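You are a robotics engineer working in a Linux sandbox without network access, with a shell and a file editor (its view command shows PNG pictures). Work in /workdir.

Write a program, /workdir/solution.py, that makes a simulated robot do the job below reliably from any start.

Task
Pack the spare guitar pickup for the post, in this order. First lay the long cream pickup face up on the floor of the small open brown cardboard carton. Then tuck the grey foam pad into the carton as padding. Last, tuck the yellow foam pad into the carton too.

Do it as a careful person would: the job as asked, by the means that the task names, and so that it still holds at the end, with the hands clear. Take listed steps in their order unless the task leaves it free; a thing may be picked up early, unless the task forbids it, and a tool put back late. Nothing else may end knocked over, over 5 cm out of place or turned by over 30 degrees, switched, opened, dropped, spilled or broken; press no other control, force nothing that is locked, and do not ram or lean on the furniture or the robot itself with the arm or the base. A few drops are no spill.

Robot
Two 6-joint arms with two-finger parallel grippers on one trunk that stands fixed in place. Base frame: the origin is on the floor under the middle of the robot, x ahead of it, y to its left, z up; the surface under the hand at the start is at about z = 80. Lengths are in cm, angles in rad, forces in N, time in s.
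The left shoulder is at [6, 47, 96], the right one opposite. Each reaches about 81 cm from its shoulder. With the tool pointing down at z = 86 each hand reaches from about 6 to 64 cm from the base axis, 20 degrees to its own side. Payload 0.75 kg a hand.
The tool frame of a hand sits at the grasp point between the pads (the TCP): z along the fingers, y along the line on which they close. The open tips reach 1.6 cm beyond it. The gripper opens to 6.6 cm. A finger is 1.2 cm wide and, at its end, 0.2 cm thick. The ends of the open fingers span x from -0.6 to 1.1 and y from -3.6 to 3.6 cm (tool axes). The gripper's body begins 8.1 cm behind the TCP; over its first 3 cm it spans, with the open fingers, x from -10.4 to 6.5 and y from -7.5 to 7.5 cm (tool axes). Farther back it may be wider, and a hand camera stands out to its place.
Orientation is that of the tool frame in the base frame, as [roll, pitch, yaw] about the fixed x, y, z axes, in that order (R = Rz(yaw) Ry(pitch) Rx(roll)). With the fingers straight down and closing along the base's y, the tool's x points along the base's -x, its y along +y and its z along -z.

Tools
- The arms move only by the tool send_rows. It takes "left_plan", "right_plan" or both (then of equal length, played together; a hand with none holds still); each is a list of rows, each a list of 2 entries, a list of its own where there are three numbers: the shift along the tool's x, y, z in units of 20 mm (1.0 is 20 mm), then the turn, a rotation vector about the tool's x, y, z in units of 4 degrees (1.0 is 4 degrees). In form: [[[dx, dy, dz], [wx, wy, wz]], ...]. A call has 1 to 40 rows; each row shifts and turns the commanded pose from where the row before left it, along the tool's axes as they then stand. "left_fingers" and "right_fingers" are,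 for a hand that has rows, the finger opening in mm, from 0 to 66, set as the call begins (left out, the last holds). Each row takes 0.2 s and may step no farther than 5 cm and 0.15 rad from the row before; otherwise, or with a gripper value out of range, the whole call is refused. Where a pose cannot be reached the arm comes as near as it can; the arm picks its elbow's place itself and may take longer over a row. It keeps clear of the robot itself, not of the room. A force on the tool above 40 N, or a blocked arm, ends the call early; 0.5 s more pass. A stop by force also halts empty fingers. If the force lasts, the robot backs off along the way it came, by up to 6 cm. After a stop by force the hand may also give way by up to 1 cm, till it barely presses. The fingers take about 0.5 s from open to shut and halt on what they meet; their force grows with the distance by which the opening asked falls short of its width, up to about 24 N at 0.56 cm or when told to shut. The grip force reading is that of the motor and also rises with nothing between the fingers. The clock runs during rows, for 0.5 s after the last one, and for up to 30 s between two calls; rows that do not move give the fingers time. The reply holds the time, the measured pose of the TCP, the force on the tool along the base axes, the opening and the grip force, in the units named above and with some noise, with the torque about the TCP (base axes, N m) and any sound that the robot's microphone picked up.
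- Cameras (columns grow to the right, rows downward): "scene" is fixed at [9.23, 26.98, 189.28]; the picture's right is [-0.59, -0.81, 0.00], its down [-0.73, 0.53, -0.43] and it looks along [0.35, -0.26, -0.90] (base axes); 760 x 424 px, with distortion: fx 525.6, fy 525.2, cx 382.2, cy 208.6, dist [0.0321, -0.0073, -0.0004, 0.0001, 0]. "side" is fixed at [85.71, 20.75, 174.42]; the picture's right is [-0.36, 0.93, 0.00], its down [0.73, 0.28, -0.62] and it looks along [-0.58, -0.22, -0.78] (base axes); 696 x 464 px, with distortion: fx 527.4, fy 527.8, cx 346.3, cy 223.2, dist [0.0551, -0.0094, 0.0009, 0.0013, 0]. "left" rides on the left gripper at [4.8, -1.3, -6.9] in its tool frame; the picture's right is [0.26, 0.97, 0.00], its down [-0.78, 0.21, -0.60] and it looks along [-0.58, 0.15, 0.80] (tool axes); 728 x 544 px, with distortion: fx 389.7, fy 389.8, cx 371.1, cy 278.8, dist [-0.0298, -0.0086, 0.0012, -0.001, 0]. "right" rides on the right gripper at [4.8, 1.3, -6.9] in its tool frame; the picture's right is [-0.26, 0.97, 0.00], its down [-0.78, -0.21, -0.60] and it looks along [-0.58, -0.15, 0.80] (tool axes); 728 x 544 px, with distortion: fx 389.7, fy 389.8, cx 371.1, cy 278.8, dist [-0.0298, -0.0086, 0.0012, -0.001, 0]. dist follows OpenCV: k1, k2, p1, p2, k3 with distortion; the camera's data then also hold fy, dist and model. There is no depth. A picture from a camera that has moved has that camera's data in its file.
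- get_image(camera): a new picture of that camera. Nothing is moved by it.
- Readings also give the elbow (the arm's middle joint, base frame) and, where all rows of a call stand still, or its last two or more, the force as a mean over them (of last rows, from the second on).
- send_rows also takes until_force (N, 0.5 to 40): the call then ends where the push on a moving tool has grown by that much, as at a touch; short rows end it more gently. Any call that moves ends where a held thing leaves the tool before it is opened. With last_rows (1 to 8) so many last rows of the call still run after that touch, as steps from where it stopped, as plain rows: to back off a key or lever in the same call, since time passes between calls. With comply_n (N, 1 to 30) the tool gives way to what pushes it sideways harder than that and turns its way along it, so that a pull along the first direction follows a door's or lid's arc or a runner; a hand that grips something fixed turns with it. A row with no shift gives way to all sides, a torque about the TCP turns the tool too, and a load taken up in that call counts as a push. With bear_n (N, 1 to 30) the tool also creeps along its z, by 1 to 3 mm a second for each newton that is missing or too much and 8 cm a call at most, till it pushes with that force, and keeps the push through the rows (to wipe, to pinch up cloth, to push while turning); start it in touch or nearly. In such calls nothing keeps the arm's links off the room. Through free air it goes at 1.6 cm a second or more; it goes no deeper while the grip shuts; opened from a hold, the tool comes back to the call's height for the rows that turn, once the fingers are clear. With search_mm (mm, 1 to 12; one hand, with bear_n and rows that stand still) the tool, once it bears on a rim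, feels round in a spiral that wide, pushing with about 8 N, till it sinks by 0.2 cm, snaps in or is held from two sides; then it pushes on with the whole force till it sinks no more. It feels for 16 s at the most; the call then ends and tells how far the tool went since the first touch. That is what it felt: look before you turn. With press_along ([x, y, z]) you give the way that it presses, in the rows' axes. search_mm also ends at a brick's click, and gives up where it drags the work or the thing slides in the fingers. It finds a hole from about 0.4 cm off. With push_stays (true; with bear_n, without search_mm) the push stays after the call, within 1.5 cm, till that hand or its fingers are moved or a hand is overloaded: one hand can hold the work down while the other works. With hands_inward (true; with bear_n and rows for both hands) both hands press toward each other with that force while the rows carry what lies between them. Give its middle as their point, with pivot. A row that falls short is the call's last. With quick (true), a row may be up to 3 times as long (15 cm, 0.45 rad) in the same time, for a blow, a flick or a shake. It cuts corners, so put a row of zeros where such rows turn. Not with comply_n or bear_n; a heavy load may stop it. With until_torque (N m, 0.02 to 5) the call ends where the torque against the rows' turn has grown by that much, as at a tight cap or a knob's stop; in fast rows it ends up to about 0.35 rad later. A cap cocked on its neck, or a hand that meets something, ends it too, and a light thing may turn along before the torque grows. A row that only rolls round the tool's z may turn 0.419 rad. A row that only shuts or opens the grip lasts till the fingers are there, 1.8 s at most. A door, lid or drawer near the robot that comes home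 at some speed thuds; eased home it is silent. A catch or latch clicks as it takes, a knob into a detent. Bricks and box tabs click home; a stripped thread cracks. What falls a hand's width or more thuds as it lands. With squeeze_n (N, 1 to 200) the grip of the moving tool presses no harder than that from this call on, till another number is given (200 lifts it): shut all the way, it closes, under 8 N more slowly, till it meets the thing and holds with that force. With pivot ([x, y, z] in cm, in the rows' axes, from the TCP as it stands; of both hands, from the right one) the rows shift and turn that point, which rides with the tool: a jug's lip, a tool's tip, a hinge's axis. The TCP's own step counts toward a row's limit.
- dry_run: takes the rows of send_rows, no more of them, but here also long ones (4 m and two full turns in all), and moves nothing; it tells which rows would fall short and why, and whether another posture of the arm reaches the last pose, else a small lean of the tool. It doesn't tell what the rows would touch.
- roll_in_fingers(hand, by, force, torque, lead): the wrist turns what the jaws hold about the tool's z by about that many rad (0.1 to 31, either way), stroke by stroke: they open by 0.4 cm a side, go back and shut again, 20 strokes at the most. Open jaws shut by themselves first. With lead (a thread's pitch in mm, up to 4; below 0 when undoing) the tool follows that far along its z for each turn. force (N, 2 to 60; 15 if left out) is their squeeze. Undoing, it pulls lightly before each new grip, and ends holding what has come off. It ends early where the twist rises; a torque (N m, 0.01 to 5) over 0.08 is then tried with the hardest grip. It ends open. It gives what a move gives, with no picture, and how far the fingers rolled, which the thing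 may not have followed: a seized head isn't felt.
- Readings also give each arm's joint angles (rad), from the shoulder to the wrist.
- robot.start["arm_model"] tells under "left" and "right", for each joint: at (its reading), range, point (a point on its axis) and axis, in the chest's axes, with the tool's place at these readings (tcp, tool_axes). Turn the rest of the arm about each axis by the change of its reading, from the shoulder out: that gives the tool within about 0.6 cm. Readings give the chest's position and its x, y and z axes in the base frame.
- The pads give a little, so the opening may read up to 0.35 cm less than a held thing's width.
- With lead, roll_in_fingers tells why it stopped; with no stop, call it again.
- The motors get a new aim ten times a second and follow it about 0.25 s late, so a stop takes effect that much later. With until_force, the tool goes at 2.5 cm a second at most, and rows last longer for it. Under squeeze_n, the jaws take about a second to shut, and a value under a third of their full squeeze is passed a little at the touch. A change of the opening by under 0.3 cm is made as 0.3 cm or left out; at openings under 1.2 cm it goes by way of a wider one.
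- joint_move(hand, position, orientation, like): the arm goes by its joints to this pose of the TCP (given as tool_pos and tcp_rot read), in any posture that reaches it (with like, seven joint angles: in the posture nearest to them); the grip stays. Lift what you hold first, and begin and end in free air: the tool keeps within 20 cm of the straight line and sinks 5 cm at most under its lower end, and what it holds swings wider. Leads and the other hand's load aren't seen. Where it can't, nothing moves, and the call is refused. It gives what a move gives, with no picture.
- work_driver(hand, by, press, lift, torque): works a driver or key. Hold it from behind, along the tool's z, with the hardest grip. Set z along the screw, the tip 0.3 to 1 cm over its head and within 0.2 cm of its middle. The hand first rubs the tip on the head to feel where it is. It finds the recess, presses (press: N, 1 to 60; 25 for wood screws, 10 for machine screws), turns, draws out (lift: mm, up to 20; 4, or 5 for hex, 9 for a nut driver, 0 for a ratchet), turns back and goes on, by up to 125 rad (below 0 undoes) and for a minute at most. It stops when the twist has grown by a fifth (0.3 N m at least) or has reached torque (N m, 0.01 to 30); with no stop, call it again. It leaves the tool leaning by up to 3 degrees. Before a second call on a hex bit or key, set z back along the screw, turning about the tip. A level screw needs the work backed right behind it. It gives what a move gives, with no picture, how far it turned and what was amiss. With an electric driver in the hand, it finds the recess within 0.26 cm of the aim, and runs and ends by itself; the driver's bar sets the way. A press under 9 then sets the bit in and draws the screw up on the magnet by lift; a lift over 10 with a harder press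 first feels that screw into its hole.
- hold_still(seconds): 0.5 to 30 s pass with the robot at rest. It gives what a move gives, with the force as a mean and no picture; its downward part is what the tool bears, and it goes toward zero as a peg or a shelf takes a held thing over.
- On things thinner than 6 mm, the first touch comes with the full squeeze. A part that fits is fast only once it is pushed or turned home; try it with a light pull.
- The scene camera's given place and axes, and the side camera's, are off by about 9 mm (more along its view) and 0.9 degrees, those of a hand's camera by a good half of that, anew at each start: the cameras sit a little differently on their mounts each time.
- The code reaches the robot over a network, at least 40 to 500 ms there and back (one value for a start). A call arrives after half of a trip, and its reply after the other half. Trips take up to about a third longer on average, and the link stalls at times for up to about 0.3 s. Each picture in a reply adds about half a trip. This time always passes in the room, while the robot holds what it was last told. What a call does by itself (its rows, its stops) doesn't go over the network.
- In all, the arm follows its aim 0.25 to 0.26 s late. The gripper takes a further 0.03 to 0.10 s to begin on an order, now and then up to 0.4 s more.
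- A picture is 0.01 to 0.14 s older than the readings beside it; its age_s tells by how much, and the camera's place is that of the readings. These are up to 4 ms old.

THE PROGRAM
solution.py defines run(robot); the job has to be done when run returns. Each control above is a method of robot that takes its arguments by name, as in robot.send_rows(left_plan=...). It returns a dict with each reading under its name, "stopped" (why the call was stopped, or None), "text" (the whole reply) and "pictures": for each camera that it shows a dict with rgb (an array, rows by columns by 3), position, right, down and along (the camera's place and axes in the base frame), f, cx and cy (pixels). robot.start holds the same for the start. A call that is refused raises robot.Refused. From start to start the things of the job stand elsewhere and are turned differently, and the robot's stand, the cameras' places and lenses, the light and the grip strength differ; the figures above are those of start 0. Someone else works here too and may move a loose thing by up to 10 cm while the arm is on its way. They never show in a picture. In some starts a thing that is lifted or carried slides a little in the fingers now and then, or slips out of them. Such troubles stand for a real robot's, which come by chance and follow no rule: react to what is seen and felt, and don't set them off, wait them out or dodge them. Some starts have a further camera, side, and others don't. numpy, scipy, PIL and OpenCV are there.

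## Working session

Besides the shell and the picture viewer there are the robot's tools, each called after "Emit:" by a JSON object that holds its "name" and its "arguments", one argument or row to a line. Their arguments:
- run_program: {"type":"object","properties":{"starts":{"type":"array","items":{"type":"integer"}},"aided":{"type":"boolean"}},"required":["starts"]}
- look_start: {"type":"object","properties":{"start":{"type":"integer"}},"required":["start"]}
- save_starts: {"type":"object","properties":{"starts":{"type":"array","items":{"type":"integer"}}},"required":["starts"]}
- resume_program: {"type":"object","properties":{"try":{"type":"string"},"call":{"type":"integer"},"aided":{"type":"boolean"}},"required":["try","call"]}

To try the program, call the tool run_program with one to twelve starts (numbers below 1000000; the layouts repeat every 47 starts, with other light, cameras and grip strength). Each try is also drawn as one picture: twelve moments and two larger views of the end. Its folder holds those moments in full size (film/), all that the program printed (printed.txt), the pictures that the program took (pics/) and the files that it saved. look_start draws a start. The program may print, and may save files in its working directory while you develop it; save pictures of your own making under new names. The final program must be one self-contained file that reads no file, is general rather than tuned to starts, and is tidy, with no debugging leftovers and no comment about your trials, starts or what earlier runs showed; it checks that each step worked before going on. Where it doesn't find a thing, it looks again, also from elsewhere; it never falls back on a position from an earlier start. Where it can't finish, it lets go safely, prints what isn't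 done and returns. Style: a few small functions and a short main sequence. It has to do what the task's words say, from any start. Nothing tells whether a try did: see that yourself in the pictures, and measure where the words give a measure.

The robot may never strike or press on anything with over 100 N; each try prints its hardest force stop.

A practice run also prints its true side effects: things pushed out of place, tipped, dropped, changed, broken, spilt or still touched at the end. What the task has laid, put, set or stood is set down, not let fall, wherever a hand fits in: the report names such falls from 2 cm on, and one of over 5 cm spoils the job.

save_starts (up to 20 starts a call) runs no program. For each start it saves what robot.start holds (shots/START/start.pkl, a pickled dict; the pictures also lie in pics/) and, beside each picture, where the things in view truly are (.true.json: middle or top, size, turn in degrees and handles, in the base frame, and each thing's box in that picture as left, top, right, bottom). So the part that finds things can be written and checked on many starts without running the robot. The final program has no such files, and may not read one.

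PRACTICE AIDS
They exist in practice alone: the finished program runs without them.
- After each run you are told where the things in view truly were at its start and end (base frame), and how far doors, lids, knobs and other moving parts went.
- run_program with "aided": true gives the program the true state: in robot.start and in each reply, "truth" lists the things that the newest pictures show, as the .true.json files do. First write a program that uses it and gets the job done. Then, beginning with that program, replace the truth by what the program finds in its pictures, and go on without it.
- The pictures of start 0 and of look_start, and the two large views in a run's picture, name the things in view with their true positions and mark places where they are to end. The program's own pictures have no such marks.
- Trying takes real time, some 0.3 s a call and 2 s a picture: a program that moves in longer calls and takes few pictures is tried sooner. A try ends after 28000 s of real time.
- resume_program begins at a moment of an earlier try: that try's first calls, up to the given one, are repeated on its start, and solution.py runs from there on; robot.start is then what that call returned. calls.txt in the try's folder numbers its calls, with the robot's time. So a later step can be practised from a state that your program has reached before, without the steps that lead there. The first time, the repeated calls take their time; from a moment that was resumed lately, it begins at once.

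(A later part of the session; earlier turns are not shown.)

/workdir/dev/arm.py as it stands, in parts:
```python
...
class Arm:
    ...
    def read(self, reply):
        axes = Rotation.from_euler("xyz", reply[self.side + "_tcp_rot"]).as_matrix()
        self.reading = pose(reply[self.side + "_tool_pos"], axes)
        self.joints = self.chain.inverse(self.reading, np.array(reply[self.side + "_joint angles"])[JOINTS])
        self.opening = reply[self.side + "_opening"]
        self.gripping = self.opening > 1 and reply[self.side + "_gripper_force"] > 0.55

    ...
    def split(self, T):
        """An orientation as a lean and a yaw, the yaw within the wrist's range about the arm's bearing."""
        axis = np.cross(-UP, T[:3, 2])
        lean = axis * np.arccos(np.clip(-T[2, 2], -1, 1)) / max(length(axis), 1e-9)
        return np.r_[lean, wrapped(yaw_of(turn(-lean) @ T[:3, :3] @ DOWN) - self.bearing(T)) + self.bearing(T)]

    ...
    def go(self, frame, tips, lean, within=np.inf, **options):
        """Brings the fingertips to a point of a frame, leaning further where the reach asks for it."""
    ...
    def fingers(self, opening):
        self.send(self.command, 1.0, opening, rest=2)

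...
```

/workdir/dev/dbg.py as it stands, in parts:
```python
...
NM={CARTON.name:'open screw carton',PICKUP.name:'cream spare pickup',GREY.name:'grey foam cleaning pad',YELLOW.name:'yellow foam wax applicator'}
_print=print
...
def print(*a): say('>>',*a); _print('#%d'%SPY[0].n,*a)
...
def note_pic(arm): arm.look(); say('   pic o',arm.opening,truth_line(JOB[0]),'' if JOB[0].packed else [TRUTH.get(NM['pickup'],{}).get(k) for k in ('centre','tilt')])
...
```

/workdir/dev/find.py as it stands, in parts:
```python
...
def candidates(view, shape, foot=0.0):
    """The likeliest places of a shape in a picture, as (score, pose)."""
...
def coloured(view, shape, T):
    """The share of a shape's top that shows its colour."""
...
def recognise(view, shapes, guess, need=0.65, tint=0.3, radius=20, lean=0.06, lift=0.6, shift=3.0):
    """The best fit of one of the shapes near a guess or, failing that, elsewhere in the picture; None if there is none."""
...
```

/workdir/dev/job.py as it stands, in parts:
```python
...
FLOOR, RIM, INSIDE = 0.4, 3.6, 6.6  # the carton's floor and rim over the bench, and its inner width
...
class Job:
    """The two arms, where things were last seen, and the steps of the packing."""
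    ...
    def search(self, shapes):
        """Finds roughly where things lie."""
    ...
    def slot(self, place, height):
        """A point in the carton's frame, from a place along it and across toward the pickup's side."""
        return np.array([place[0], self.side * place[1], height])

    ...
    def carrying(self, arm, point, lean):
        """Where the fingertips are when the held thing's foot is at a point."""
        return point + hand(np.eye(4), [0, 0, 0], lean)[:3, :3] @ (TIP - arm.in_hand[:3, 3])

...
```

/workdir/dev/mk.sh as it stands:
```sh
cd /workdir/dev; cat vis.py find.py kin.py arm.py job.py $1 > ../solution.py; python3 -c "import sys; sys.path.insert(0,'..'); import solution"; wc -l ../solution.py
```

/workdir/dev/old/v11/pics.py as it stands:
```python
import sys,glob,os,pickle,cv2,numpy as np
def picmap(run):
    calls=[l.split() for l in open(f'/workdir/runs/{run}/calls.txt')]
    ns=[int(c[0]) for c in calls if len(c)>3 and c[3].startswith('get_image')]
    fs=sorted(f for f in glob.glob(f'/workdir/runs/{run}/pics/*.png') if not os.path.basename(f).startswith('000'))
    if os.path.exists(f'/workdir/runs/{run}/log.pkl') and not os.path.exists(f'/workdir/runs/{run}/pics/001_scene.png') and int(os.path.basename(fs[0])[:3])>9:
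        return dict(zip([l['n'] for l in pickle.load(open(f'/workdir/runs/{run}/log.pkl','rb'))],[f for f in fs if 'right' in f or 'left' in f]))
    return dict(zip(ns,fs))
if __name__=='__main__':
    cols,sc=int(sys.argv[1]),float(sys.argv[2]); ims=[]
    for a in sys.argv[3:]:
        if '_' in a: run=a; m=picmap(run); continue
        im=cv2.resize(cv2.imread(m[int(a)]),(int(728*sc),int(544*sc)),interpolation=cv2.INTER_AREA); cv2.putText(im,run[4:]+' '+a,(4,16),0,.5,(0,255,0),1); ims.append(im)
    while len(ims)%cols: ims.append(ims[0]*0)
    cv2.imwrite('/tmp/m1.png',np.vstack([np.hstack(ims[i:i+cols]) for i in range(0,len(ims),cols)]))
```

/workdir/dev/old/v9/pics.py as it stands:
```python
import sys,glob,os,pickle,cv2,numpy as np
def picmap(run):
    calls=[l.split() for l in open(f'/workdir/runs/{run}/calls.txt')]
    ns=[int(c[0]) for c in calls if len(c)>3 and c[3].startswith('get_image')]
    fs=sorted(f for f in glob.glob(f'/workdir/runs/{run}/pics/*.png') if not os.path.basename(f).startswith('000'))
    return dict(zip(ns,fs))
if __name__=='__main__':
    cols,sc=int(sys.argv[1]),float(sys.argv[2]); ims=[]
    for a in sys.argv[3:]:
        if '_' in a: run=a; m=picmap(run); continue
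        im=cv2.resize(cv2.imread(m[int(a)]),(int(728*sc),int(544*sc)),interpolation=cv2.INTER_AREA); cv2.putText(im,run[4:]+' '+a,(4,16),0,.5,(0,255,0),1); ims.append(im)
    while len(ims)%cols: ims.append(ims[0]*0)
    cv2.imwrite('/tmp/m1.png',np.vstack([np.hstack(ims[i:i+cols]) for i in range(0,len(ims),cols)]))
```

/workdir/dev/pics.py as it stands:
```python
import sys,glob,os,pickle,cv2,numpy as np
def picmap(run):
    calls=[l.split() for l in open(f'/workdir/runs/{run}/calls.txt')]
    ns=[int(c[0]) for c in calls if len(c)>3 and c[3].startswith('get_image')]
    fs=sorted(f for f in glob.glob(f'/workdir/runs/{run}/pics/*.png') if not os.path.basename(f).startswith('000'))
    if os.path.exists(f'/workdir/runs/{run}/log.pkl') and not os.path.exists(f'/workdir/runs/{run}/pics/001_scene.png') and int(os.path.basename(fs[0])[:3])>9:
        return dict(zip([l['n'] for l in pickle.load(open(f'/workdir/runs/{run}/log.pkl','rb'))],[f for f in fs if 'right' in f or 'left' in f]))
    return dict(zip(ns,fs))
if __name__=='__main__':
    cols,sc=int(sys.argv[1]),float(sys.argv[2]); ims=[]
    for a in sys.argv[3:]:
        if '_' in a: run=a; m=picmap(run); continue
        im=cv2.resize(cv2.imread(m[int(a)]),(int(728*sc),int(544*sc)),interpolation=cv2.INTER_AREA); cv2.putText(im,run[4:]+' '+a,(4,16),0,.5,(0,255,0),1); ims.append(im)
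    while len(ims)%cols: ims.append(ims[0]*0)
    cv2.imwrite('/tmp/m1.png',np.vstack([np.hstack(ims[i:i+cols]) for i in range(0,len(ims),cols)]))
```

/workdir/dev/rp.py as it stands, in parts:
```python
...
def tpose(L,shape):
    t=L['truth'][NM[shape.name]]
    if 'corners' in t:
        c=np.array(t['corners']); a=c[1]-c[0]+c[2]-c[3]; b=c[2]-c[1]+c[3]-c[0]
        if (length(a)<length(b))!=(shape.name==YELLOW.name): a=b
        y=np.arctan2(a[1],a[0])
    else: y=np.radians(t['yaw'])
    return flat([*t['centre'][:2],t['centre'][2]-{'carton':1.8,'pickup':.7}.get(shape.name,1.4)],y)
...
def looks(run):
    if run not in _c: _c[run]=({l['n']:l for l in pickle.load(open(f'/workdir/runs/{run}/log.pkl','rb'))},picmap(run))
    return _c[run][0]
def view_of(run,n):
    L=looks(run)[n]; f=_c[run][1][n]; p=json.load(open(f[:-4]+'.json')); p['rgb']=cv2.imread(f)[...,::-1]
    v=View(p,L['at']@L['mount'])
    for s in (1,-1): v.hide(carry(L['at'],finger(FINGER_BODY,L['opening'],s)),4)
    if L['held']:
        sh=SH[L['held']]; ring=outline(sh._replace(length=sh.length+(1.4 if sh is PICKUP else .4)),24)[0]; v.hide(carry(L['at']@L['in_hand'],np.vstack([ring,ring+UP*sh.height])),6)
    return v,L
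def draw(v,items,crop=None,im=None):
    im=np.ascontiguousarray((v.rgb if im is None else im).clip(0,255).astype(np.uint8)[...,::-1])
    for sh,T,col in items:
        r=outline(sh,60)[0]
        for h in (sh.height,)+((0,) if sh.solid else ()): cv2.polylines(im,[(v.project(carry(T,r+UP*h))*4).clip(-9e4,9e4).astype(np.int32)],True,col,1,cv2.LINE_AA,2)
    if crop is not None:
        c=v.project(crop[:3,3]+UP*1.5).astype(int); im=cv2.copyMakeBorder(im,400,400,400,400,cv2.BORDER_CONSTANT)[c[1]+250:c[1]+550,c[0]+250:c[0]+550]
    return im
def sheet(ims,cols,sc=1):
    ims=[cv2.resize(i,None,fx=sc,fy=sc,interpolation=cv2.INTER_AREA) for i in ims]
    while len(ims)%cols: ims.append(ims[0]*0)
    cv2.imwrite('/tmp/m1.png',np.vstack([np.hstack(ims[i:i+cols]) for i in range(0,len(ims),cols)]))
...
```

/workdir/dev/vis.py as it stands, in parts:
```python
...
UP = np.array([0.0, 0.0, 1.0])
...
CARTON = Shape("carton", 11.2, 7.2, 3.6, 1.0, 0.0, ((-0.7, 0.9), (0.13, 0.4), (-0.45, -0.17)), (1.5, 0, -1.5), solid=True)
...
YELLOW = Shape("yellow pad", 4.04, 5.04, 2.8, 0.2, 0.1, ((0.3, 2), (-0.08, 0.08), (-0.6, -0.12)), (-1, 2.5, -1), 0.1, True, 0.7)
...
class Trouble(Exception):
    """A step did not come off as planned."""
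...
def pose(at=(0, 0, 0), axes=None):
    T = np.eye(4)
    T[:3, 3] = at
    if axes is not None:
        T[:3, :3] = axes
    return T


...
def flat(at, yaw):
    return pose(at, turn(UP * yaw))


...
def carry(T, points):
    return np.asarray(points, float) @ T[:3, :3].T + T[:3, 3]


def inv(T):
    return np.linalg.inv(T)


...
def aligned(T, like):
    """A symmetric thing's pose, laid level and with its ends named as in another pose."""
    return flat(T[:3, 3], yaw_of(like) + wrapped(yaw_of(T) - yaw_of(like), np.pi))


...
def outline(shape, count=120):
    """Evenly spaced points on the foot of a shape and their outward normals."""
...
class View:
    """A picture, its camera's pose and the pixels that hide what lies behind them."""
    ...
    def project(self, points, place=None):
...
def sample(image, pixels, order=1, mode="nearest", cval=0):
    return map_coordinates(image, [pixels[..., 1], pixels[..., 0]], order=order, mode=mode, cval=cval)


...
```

View /workdir/runs/021_start5/film.png

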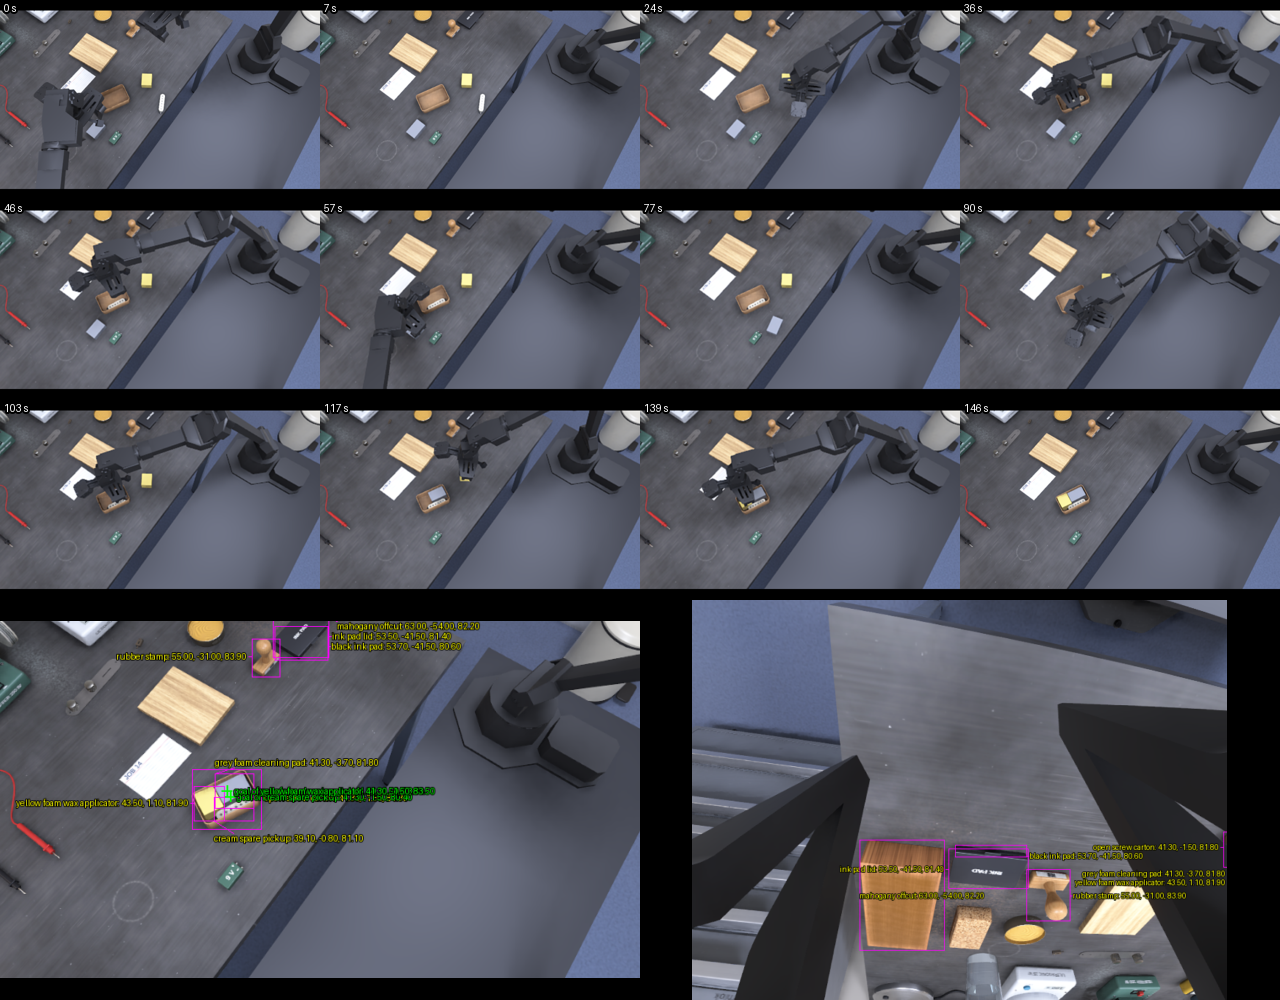

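```bash
cd /workdir/dev; python3 pics.py 2 0.7 021_start5 14 17 21 31; python3 - <<'E'
import json
for f in ('021_right','026_right'):
    print(f,json.load(open(f'/workdir/runs/021_start5/pics/{f}.json'))['position'])
E
cat /workdir/runs/021_start5/printed.txt
```

```text
021_right [26.84, -16.91, 93.97]
026_right [36.71, -8.24, 99.22]
Trying again: the right arm stopped: stopped in row 10 (right hand): the held thing left the tool; the commanded pose is now the measured one
```

View /tmp/m1.png

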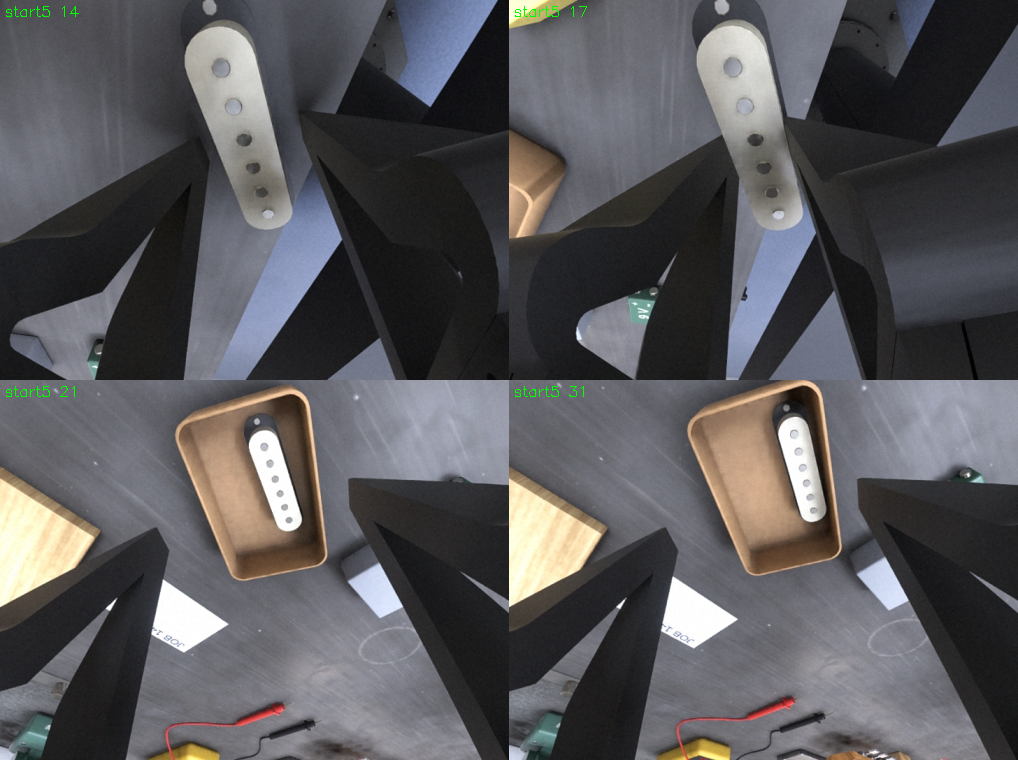

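```bash
cd /workdir/dev; cat x3.py; cat > x5.py <<'E'

DROPPED=set()
_hover=Job.hover
def _h(self,arm,place,lean):
    shape=arm.held
    if shape not in DROPPED:
        DROPPED.add(shape)
        x=self.robot.start['truth']; low=[t for t in x if t['name']==NM[CARTON.name]][0]['centre'][1]>0
        height=RIM+(0.8 if low else 2.2)
        frame=self.where[CARTON]
        arm.go(frame,self.carrying(arm,self.slot(place,RIM+2.2),lean),lean)
        arm.go(frame,self.carrying(arm,self.slot(place,height),lean),lean,within=.3)
        note_pic(arm); z=TRUTH[NM[shape.name]]['centre'][2]
        arm.fingers(shape.width+1.0); note_pic(arm)
        _print('FAKE drop',shape.name,z,'->',TRUTH[NM[shape.name]]['centre'][2])
        raise Trouble('fake')
    return _hover(self,arm,place,lean)
Job.hover=_h
E
sh mk.sh "dbg.py x5.py"
```

```text
DROPS=[3]; _put=Job.put_in
def _p(self,shape,pitch):
    if shape is PICKUP and DROPS[0]:
        DROPS[0]-=1; arm=self.packer; T=self.where[PICKUP]; s=np.sign(carry(inv(T),arm.chain.shoulder)[1])
        arm.move(hand(T,[0,0,11],(0,0))); arm.move(hand(T,[0,0,[8.5,7.5,8.5][DROPS[0]]],(0,s*np.radians([62,50,56][DROPS[0]]))))
        arm.fingers(3.4); arm.fingers(1.5); arm.move(hand(T,[0,0,11],(0,0))); arm.look(); t=TRUTH[NM['pickup']]; _print('#%d DROP'%SPY[0].n,t['centre'],t['tilt'])
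        raise Trouble('fake')
    return _put(self,shape,pitch)
Job.put_in=_p
_ro=Job.roll_over
def _r(self,arm,*a):
    f=self.form[PICKUP].name[14:]; t0=TRUTH[NM['pickup']]['tilt']; _ro(self,arm,*a); arm.look(); t=TRUTH[NM['pickup']]; _print('#%d ROLL'%SPY[0].n,f,t0,'->',t['tilt'],t['centre'])
Job.roll_over=_r
_pack=Job.pack
Job.pack=lambda self,shape: _pack(self,shape) if shape is PICKUP else True
1108 ../solution.py
```

Emit:
{"name": "run_program", "arguments": {
  "starts": [2,4],
  "aided": true
}}

```text
start 2: the program ran to its end; ended at 191 s after 137 calls; force stops 0; side effects: spare pickup was dropped, not set down; picture: runs/022_start2/film.png
truly, at the start (base frame, cm): cream spare pickup middle [34.2, -20.9, 80.7], turned -74.0 degrees; screw box top [44.7, -25.7, 80.4], turned -58.0 degrees; grey foam cleaning pad middle [39.8, 4.0, 81.4]; open screw carton middle [44.7, -25.7, 81.8], turned -58.0 degrees; yellow foam wax applicator middle [53.0, -39.2, 81.4]; rubber stamp middle [60.0, -51.0, 83.9], turned -90.0 degrees; first tuning peg middle [64.8, 33.5, 83.3], turned to 0.0 degrees (shut 0.0, open 360.0); first string post middle [67.9, 33.5, 85.7], turned to 0.0 degrees (shut 0.0, open 360.0); ink pad lid middle [58.5, -61.5, 81.4], turned to -0.0 degrees (shut 0.0, open 115.0); second tuning peg middle [64.8, 30.1, 83.3], turned to 0.0 degrees (shut 0.0, open 360.0); black ink pad middle [58.7, -61.5, 80.6], turned -90.0 degrees; cork-faced neck rest middle [70.0, 45.0, 81.8], turned -90.0 degrees; third tuning peg middle [64.8, 26.7, 83.3], turned to 0.0 degrees (shut 0.0, open 360.0); fourth string post middle [72.1, 33.5, 85.7], turned to -0.0 degrees (shut 0.0, open 360.0); maple finish sample middle [67.0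, -33.0, 80.6], turned -86.0 degrees; fifth string post middle [72.1, 30.1, 85.7], turned to -0.0 degrees (shut 0.0, open 360.0)
truly, at the end (base frame, cm): cream spare pickup middle [42.0, -26.2, 81.1], turned 121.0 degrees; screw box top [44.5, -26.0, 80.4], turned -58.0 degrees; grey foam cleaning pad middle [44.1, -24.1, 81.8]; open screw carton middle [44.5, -26.0, 81.8], turned -58.0 degrees; yellow foam wax applicator middle [46.1, -29.1, 82.6]; rubber stamp middle [60.0, -51.0, 83.9], turned -90.0 degrees; ink pad lid middle [58.5, -61.5, 81.4], turned to -0.0 degrees (shut 0.0, open 115.0); black ink pad middle [58.7, -61.5, 80.6], turned -90.0 degrees
truly, parts that move: first tuning peg turns from 0 (shut) to 360 (open) degrees: 0 at the start, 0 to 0 on the way, 0 at the end; first string post turns from 0 (shut) to 360 (open) degrees: 0 at the start, 0 to 0 on the way, 0 at the end; ink pad lid turns from 0 (shut) to 115 (open) degrees: -0 at the start, -0 to -0 on the way, -0 at the end; second tuning peg turns from 0 (shut) to 360 (open) degrees: 0 at the start, 0 to 0 on the way, 0 at the end; third tuning peg turns from 0 (shut) to 360 (open) degrees: 0 at the start, 0 to 0 on the way, 0 at the end; fourth string post turns from 0 (shut) to 360 (open) degrees: -0 at the start, -0 to -0 on the way, -0 at the end; fifth string post turns from 0 (shut) to 360 (open) degrees: -0 at the start, -0 to -0 on the way, -0 at the end; control plate tone knob turns from 0 (shut) to 300 (open) degrees: 0 at the start, 0 to 0 on the way, 0 at the end
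FAKE drop pickup 86.6 -> 81.1
#30 Trying again: fake
FAKE drop grey pad 87.3 -> 81.8
#61 Trying again: fake
#77 Trying again: the right arm stopped: stopped in row 8 (right hand): the held thing left the tool; the commanded pose is now the measured one
FAKE drop yellow pad 87.2 -> 83.8
#104 Trying again: fake
end t191 right TRUTH carton [ 44.5 -26. ] -58 z81.8 | pick [-1.16  2.23] z81.1 yaw-1 top81.9 0 | grey [-1.82 -0.67] z81.8 yaw-1 top83.2  | yell [3.48 0.29] z82.6 yaw4 top84.7

start 4: the program ran to its end; ended at 199 s after 149 calls; force stops 0; side effects: none; picture: runs/022_start4/film.png
truly, at the start (base frame, cm): cream spare pickup middle [30.5, -1.5, 80.7], turned -141.0 degrees; screw box top [47.9, 15.5, 80.4], turned -65.0 degrees; grey foam cleaning pad middle [30.4, 26.8, 81.4]; open screw carton middle [47.9, 15.5, 81.8], turned -65.0 degrees; yellow foam wax applicator middle [46.7, -13.9, 81.4]; nine volt battery middle [31.5, 15.9, 80.8], turned -90.0 degrees; white index card middle [58.0, -14.0, 80.0], turned -90.0 degrees; maple finish sample middle [62.0, -28.0, 80.6], turned -86.0 degrees; red test probe middle [64.5, 10.0, 80.6], turned -90.0 degrees; third tuning peg middle [59.8, 31.7, 83.3], turned to 0.0 degrees (shut 0.0, open 360.0); third string post middle [62.9, 31.7, 85.7], turned to 0.0 degrees (shut 0.0, open 360.0)
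truly, at the end (base frame, cm): cream spare pickup middle [45.9, 15.4, 81.1], turned -66.0 degrees; screw box top [48.2, 15.9, 80.4], turned -66.0 degrees; grey foam cleaning pad middle [48.0, 18.3, 81.9]; open screw carton middle [48.2, 15.9, 81.8], turned -66.0 degrees; yellow foam wax applicator middle [50.0, 13.7, 82.5]; ink pad lid middle [53.5, -56.5, 81.4], turned to -0.0 degrees (shut 0.0, open 115.0); rubber stamp middle [55.0, -46.0, 83.9], turned -90.0 degrees; black ink pad middle [53.7, -56.5, 80.6], turned -90.0 degrees; nine volt battery middle [31.5, 15.9, 80.8], turned -90.0 degrees; first tuning peg middle [59.8, 38.5, 83.3], turned to 0.0 degrees (shut 0.0, open 360.0); second tuning peg middle [59.8, 35.1, 83.3], turned to 0.0 degrees (shut 0.0, open 360.0); third tuning peg middle [59.8, 31.7, 83.3], turned to 0.0 degrees (shut 0.0, open 360.0); second string post middle [62.9, 35.1, 85.7], turned to 0.0 degrees (shut 0.0, open 360.0)
truly, parts that move: third tuning peg turns from 0 (shut) to 360 (open) degrees: 0 at the start, 0 to 0 on the way, 0 at the end; third string post turns from 0 (shut) to 360 (open) degrees: 0 at the start, 0 to 0 on the way, 0 at the end; first tuning peg turns from 0 (shut) to 360 (open) degrees: 0 at the start, 0 to 0 on the way, 0 at the end; second tuning peg turns from 0 (shut) to 360 (open) degrees: 0 at the start, 0 to 0 on the way, 0 at the end; first string post turns from 0 (shut) to 360 (open) degrees: 0 at the start, 0 to 0 on the way, 0 at the end; second string post turns from 0 (shut) to 360 (open) degrees: 0 at the start, 0 to 0 on the way, 0 at the end; ink pad lid turns from 0 (shut) to 115 (open) degrees: -0 at the start, -0 to -0 on the way, -0 at the end; sixth string post turns from 0 (shut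) to 360 (open) degrees: -0 at the start, -0 to -0 on the way, -0 at the end
FAKE drop pickup 85.1 -> 81.1
#25 Trying again: fake
FAKE drop grey pad 85.7 -> 82.4
#56 Trying again: fake
FAKE drop yellow pad 86.2 -> 83.1
#109 Trying again: fake
#147 The yellow pad is in the carton, but will not settle any further.
end t199 left TRUTH carton [48.2 15.9] -66 z81.8 | pick [-0.48  2.3 ] z81.1 yaw0 top81.9 0 | grey [-2.27 -0.79] z81.9 yaw-1 top83.3  | yell [ 2.74 -0.75] z82.5 yaw-0 top84.6
```

```bash
cd /workdir/dev; python3 - <<'E'
import glob,re,numpy as np,pickle
np.set_printoptions(precision=2,suppress=True,linewidth=200)
Z=[];H=[]
for f in sorted(glob.glob('../runs/01[89]_*/log.txt')+glob.glob('../runs/020_*/log.txt')):
    L=open(f).read().split('\n'); log={l['n']:l for l in pickle.load(open(f[:-3]+'pkl','rb'))}
    for i,l in enumerate(L):
        if '== put_in pickup' in l:
            m=re.search(r'err \[(.*?)\]',L[i+2]); 
            if not m: continue
            Z.append(float(m.group(1).split()[2]))
            for k in L[i+2:i+6]:
                if 'fit hover' in k:
                    n=int(k.split()[0][1:]); t=log[n]['truth']['cream spare pickup']; H.append((t['centre'][2]-80.7,t['tilt'])); break
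print(np.sort(Z)); H=np.array(H); print(np.sort(H[:,0])); print(np.sort(H[:,1]))
E
python3 pics.py 3 0.6 021_start6 $(grep get_image ../runs/021_start6/calls.txt | tail -6 | cut -d' ' -f1)
```

```text
[-0.93 -0.64 -0.6  -0.54 -0.53 -0.46 -0.45 -0.4  -0.35 -0.33 -0.33 -0.32 -0.32 -0.28 -0.27 -0.25 -0.23 -0.22 -0.2  -0.13 -0.09  0.25  0.36]
[4.4 4.7 4.9 4.9 5.  5.1 5.1 5.2 5.2 5.3 5.3 5.3 5.5 5.6 5.6 5.6 5.6 5.6 5.6 5.7 5.7 5.8 6.3]
[ 0.  0.  0.  1.  1.  1.  1.  1.  1.  1.  1.  1.  1.  1.  1.  2.  2.  2.  2.  2.  3.  5. 19.]
```

View /tmp/m1.png

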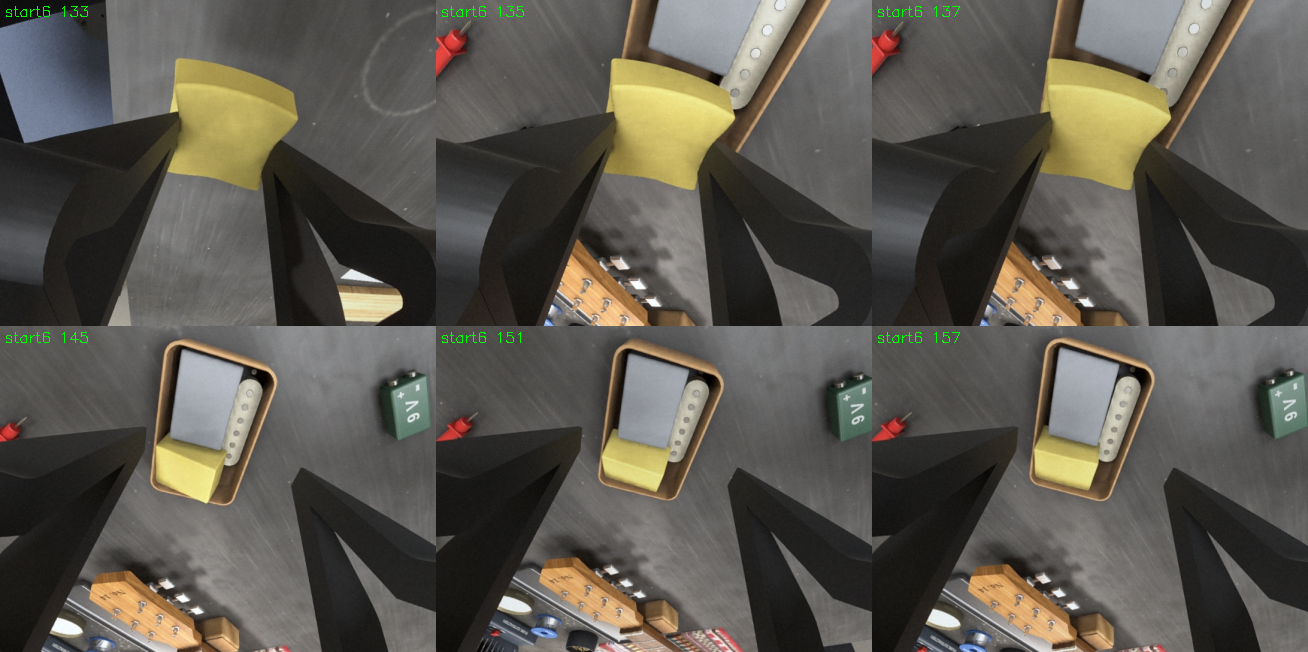

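```bash
cd /workdir/dev; cat > t16.py <<'E'
from rp import *
rows=[]
for d in sorted(sum([glob.glob('/workdir/runs/%s_*'%p) for p in sys.argv[1:]],[])):
    run=d.split('/')[-1]; c=0
    for n,L in looks(run).items():
        for t in L['tags']:
            if t[0]=='lying' and t[1]=='yellow pad' and t[2] is not None:
                T=t[2]; tr=L['truth'][NM['yellow pad']]; top=carry(T,outline(YELLOW)[0]+UP*2.8)[:,2].max()
                e=[x for x in L['tags'] if x[0]=='rec' and x[1]=='yellow pad'][-1][2]
                C=aligned(tpose(L,CARTON),L['where']['carton']); r=carry(inv(C),tr['centre'])
                if c: rows.append(((tr.get('top_z') or tr['foot_top_z'][1])-80,'%-12s c%d true top %.1f z%.1f x%.1f y%.1f| est top %.1f foot %.1f x%.1f pitch %3.0f roll %3.0f e%.2f s%.2f'%(run,c,(tr.get('top_z') or tr['foot_top_z'][1])-80,tr['centre'][2]-80,r[0],r[1]*L['jside'],top,T[2,3],T[0,3],np.degrees(T[2,0]),np.degrees(T[2,1])*L['jside'],e[1],e[2])))
                c+=1
print('\n'.join(r[1] for r in sorted(rows)))
E
python3 t16.py 018 019 020 022
```

```text
020_start32  c2 true top 3.2 z1.8 x3.1 y-0.8| est top 3.1 foot 0.3 x3.2 pitch   1 roll  -1 e1.00 s1.00
018_start15  c2 true top 3.3 z1.8 x3.2 y-0.9| est top 3.3 foot 0.4 x3.2 pitch   3 roll   2 e1.00 s1.00
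018_start18  c1 true top 3.3 z1.9 x3.2 y-0.8| est top 3.1 foot 0.3 x3.3 pitch   0 roll   1 e1.00 s0.98
018_start19  c1 true top 3.3 z1.9 x3.2 y-0.9| est top 3.6 foot 0.4 x3.4 pitch  10 roll  -2 e0.89 s0.98
018_start21  c1 true top 3.3 z1.8 x3.2 y-0.9| est top 3.6 foot 0.6 x2.9 pitch   3 roll  -1 e0.98 s0.96
019_start28  c1 true top 3.3 z1.8 x3.1 y-0.9| est top 3.3 foot 0.3 x3.2 pitch   3 roll   3 e1.00 s1.00
019_start30  c1 true top 3.3 z1.8 x3.1 y-0.8| est top 3.3 foot 0.3 x3.3 pitch   3 roll   3 e1.00 s1.00
020_start18  c1 true top 3.3 z1.8 x3.3 y-1.0| est top 3.3 foot 0.4 x3.3 pitch   0 roll   0 e1.00 s0.91
018_start17  c1 true top 3.4 z2.0 x3.2 y-0.9| est top 3.4 foot 0.5 x3.2 pitch   3 roll  -1 e1.00 s1.00
018_start20  c1 true top 3.4 z1.9 x3.2 y-0.9| est top 3.6 foot 0.5 x3.2 pitch   7 roll   0 e1.00 s0.98
018_start22  c1 true top 3.4 z1.9 x3.0 y-0.8| est top 3.4 foot 0.3 x3.3 pitch   6 roll   2 e1.00 s1.00
019_start24  c1 true top 3.4 z1.9 x3.1 y-0.9| est top 3.2 foot 0.2 x3.4 pitch   3 roll   3 e1.00 s1.00
019_start27  c1 true top 3.4 z1.8 x2.8 y-0.9| est top 3.6 foot 0.6 x2.8 pitch   4 roll  -0 e0.92 s0.93
020_start16  c1 true top 3.4 z1.9 x3.3 y-0.8| est top 3.8 foot 0.8 x2.8 pitch  -2 roll  -3 e1.00 s0.89
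020_start27  c1 true top 3.4 z1.9 x3.0 y-0.8| est top 3.4 foot 0.4 x3.1 pitch   3 roll   2 e0.95 s0.87
020_start33  c1 true top 3.4 z1.9 x3.0 y-0.8| est top 3.5 foot 0.4 x3.2 pitch   6 roll   2 e1.00 s1.00
018_start14  c1 true top 3.5 z1.9 x3.0 y-0.8| est top 3.6 foot 0.6 x2.8 pitch  -2 roll   4 e0.97 s0.96
019_start26  c2 true top 3.5 z1.9 x3.1 y-0.9| est top 4.6 foot 1.5 x2.3 pitch   0 roll   6 e0.97 s0.85
019_start29  c1 true top 3.5 z2.0 x3.2 y-0.8| est top 3.7 foot 0.5 x3.3 pitch   9 roll   1 e1.00 s1.00
018_start15  c1 true top 3.6 z1.9 x3.2 y-0.8| est top 4.4 foot 1.3 x2.5 pitch  -6 roll   3 e0.89 s1.00
019_start23  c1 true top 3.6 z2.0 x3.3 y-0.8| est top 3.8 foot 0.7 x3.4 pitch  10 roll   0 e1.00 s1.00
019_start25  c1 true top 3.6 z2.0 x3.2 y-0.8| est top 3.8 foot 0.6 x3.3 pitch  10 roll  -1 e1.00 s1.00
019_start26  c3 true top 3.6 z2.0 x2.9 y-0.8| est top 4.4 foot 1.4 x2.3 pitch   3 roll   3 e0.97 s0.98
020_start31  c1 true top 3.6 z2.0 x3.2 y-0.9| est top 4.4 foot 1.4 x2.4 pitch   3 roll   4 e0.97 s1.00
020_start31  c2 true top 3.7 z2.0 x3.2 y-0.9| est top 4.4 foot 1.3 x2.4 pitch   2 roll   4 e0.89 s1.00
019_start26  c1 true top 3.8 z2.1 x3.2 y-0.8| est top 4.6 foot 1.5 x2.6 pitch  -0 roll   7 e0.97 s0.93
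020_start31  c3 true top 3.8 z2.0 x3.1 y-0.9| est top 4.3 foot 1.3 x2.4 pitch   4 roll   3 e0.91 s1.00
020_start32  c1 true top 3.8 z2.1 x3.1 y-0.7| est top 4.0 foot 0.8 x2.7 pitch -10 roll   3 e0.98 s1.00
022_start4   c2 true top 4.5 z2.4 x2.7 y-0.7| est top 6.8 foot 3.2 x0.9 pitch -11 roll  13 e0.86 s0.76
022_start4   c1 true top 4.6 z2.5 x2.8 y-0.7| est top 4.6 foot 1.6 x2.3 pitch   4 roll   3 e0.61 s0.81
022_start4   c3 true top 4.6 z2.5 x2.7 y-0.8| est top 4.9 foot 1.8 x2.2 pitch   2 roll   8 e0.55 s0.80
022_start4   c4 true top 4.6 z2.5 x2.7 y-0.7| est top 5.9 foot 2.6 x1.4 pitch  -4 roll   8 e0.64 s0.91
022_start4   c5 true top 4.6 z2.5 x2.7 y-0.7| est top 5.5 foot 2.6 x1.7 pitch   2 roll   1 e0.56 s0.89
022_start2   c3 true top 4.7 z2.6 x3.5 y0.3| est top 4.5 foot 1.5 x2.3 pitch  -9 roll   0 e0.98 s0.72
022_start2   c4 true top 4.7 z2.6 x3.5 y0.3| est top 4.6 foot 1.5 x2.5 pitch  -6 roll  -1 e0.83 s0.78
022_start2   c2 true top 4.8 z2.6 x3.3 y0.2| est top 4.5 foot 1.3 x2.1 pitch -12 roll  -1 e1.00 s0.72
022_start2   c1 true top 5.5 z3.2 x3.1 y0.1| est top 4.7 foot 1.6 x2.4 pitch  -1 roll  -7 e0.95 s0.74
```

```bash
cd /workdir/dev; cat > t17.py <<'E'
from rp import *
ims=[]
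for run in sys.argv[1:]:
    m=picmap(run); o=[]
    for n in sorted(m)[::-1][:5]:
        p=json.load(open(m[n][:-4]+'.json')); p['rgb']=cv2.imread(m[n])[...,::-1]; v=View(p)
        sc,T=candidates(v,CARTON)[0]; c=recognise(v,[CARTON],T)
        if c is None or min(c.ends,c.sides)<.8 or v.place[2,3]<95: break
        best=None
        for yaw in (0,np.pi):
            for s in (1,-1):
                F=c.pose@flat([0,0,0],yaw); g=F@pose([3.2,-s,.4])
                if coloured(v,YELLOW,g)<.5: continue
                f=recognise(v,[YELLOW._replace(solid=False)],g,need=.4,lift=.8,radius=0,lean=.2,shift=.7)
                if f and (best is None or f.ends+f.sides>best[0].ends+best[0].sides): best=f,F,s
        if best is None: break
        f,F,s=best; T=inv(F)@f.pose; top=carry(T,outline(YELLOW)[0]+UP*2.8)[:,2].max()
        o.append('%s #%d est top %.1f foot %.1f x%.1f pitch %3.0f roll %3.0f e%.2f s%.2f'%(run,n,top,T[2,3],T[0,3],np.degrees(T[2,0]),np.degrees(T[2,1])*s,f.ends,f.sides))
        if len(o)==1:
            im=draw(v,[(YELLOW,f.pose,(0,255,0))],crop=f.pose)[60:240,60:240]; cv2.putText(im,run[4:],(3,12),0,.4,(0,0,255)); ims.append(im)
    print('\n'.join(o[::-1]))
sheet(ims,5,1.45)
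E
python3 t17.py 021_start{0,1,2,3,4,5,6,11,13}
```

```text
021_start0 #97 est top 3.2 foot 0.2 x3.2 pitch   3 roll   3 e1.00 s0.96
021_start1 #115 est top 3.4 foot 0.4 x3.3 pitch   4 roll   2 e1.00 s1.00
021_start2 #98 est top 3.5 foot 0.3 x3.6 pitch  10 roll   1 e0.95 s0.98
021_start3 #117 est top 4.3 foot 0.9 x2.9 pitch  -2 roll  13 e0.91 s0.85
021_start3 #123 est top 3.9 foot 0.9 x2.8 pitch  -3 roll   4 e0.92 s0.81
021_start4 #133 est top 3.4 foot 0.4 x3.2 pitch   1 roll   3 e0.98 s0.96
021_start5 #101 est top 5.4 foot 2.0 x2.1 pitch  10 roll   5 e0.95 s0.98
021_start5 #107 est top 6.5 foot 3.3 x2.4 pitch -10 roll  -3 e0.85 s1.00
021_start6 #145 est top 5.8 foot 2.2 x2.3 pitch   6 roll -17 e0.80 s0.69
021_start6 #151 est top 4.0 foot 0.9 x2.6 pitch   2 roll   4 e0.89 s0.80
021_start6 #157 est top 3.9 foot 0.8 x2.8 pitch   2 roll  -6 e0.92 s0.89
021_start11 #93 est top 6.0 foot 2.1 x3.5 pitch  18 roll -21 e0.83 s0.74
021_start11 #99 est top 3.4 foot 0.4 x3.1 pitch  -4 roll   1 e1.00 s1.00
021_start13 #118 est top 4.1 foot 1.0 x2.6 pitch   3 roll   5 e0.53 s0.52
021_start13 #124 est top 4.5 foot 1.2 x2.7 pitch   0 roll  13 e0.91 s0.89
021_start13 #130 est top 3.9 foot 0.8 x2.9 pitch   6 roll  -3 e0.97 s0.96
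```

View /tmp/m1.png

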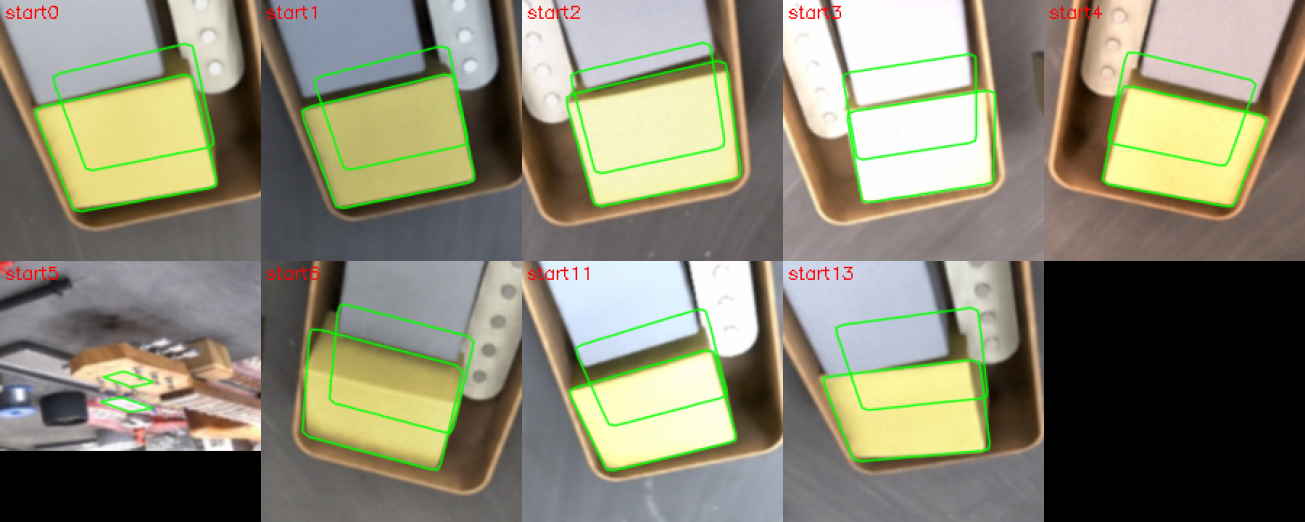

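```bash
cd /workdir/dev; cat > t18.py <<'E'
from rp import *
def even(v,P):
    g=np.array([[[x,y,2.8] for y in (-1.5,-.5,.5,1.5)] for x in (-1.5,-1.0,-.5,0,.5,1,1.5)])
    b=sample(v.rgb[...,1],v.project(carry(P,g))).mean(1); return b/b[3:].mean()
rows=[]
for d in sorted(sum([glob.glob('/workdir/runs/%s_*'%p) for p in ('018','019','020','022')],[])):
    run=d.split('/')[-1]; c=0
    for n,L in looks(run).items():
        for t in L['tags']:
            if t[0]=='lying' and t[1]=='yellow pad' and t[2] is not None:
                T=t[2]; tr=L['truth'][NM['yellow pad']]; top=carry(T,outline(YELLOW)[0]+UP*2.8)[:,2].max()
                e=[x for x in L['tags'] if x[0]=='rec' and x[1]=='yellow pad'][-1][2]; v,_=view_of(run,n); v.place=L['calls'][-1][4]
                tt=(tr.get('top_z') or tr['foot_top_z'][1])-80
                if c: rows.append((tt,'%-12s c%d true %.1f est %.1f %s'%(run,c,tt,top,even(v,e[0])[:3])))
                c+=1
print('\n'.join(r[1] for r in sorted(rows)))
E
python3 t18.py; sed -i "s/^        if len(o)==1:/        o[-1]+=str((lambda b: b[:3]\/b[3:].mean())(sample(v.rgb[...,1],v.project(carry(f.pose,np.array([[[x,y,2.8] for y in (-1.5,-.5,.5,1.5)] for x in (-1.5,-1.0,-.5,0,.5,1,1.5)])))).mean(1)))\n&/" t17.py; python3 t17.py 021_start{3,6,13}
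```

```text
020_start32  c2 true 3.2 est 3.1 [1. 1. 1.]
018_start15  c2 true 3.3 est 3.3 [1. 1. 1.]
018_start18  c1 true 3.3 est 3.1 [1. 1. 1.]
018_start19  c1 true 3.3 est 3.6 [1. 1. 1.]
018_start21  c1 true 3.3 est 3.6 [0.99 1.   1.  ]
019_start28  c1 true 3.3 est 3.3 [1. 1. 1.]
019_start30  c1 true 3.3 est 3.3 [1. 1. 1.]
020_start18  c1 true 3.3 est 3.3 [1. 1. 1.]
018_start17  c1 true 3.4 est 3.4 [1. 1. 1.]
018_start20  c1 true 3.4 est 3.6 [0.98 0.99 0.99]
018_start22  c1 true 3.4 est 3.4 [1. 1. 1.]
019_start24  c1 true 3.4 est 3.2 [1.03 1.02 1.02]
019_start27  c1 true 3.4 est 3.6 [1. 1. 1.]
020_start16  c1 true 3.4 est 3.8 [1. 1. 1.]
020_start27  c1 true 3.4 est 3.4 [1. 1. 1.]
020_start33  c1 true 3.4 est 3.5 [1.01 1.   0.99]
018_start14  c1 true 3.5 est 3.6 [0.98 1.   1.  ]
019_start26  c2 true 3.5 est 4.6 [1. 1. 1.]
019_start29  c1 true 3.5 est 3.7 [1. 1. 1.]
018_start15  c1 true 3.6 est 4.4 [1.01 1.01 1.01]
019_start23  c1 true 3.6 est 3.8 [1. 1. 1.]
019_start25  c1 true 3.6 est 3.8 [1. 1. 1.]
019_start26  c3 true 3.6 est 4.4 [1. 1. 1.]
020_start31  c1 true 3.6 est 4.4 [1. 1. 1.]
020_start31  c2 true 3.7 est 4.4 [0.99 1.   1.  ]
019_start26  c1 true 3.8 est 4.6 [1. 1. 1.]
020_start31  c3 true 3.8 est 4.3 [0.99 1.   1.  ]
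020_start32  c1 true 3.8 est 4.0 [1.03 1.03 1.02]
022_start4   c2 true 4.5 est 6.8 [1.05 1.04 1.03]
022_start4   c1 true 4.6 est 4.6 [0.81 1.03 1.02]
022_start4   c3 true 4.6 est 4.9 [1.   1.01 1.  ]
022_start4   c4 true 4.6 est 5.9 [1.03 1.02 1.01]
022_start4   c5 true 4.6 est 5.5 [0.98 1.08 1.06]
022_start2   c3 true 4.7 est 4.5 [1. 1. 1.]
022_start2   c4 true 4.7 est 4.6 [0.96 1.   1.  ]
022_start2   c2 true 4.8 est 4.5 [1. 1. 1.]
022_start2   c1 true 5.5 est 4.7 [1. 1. 1.]
021_start3 #117 est top 4.3 foot 0.9 x2.9 pitch  -2 roll  13 e0.91 s0.85[0.73 1.   1.  ]
021_start3 #123 est top 3.9 foot 0.9 x2.8 pitch  -3 roll   4 e0.92 s0.81[1. 1. 1.]
021_start6 #145 est top 5.8 foot 2.2 x2.3 pitch   6 roll -17 e0.80 s0.69[0.68 0.77 0.99]
021_start6 #151 est top 4.0 foot 0.9 x2.6 pitch   2 roll   4 e0.89 s0.80[0.84 0.87 0.91]
021_start6 #157 est top 3.9 foot 0.8 x2.8 pitch   2 roll  -6 e0.92 s0.89[0.76 0.8  1.01]
021_start13 #118 est top 4.1 foot 1.0 x2.6 pitch   3 roll   5 e0.53 s0.52[0.46 0.66 0.81]
021_start13 #124 est top 4.5 foot 1.2 x2.7 pitch   0 roll  13 e0.91 s0.89[1.01 1.   1.  ]
021_start13 #130 est top 3.9 foot 0.8 x2.9 pitch   6 roll  -3 e0.97 s0.96[1.03 1.02 1.01]
```

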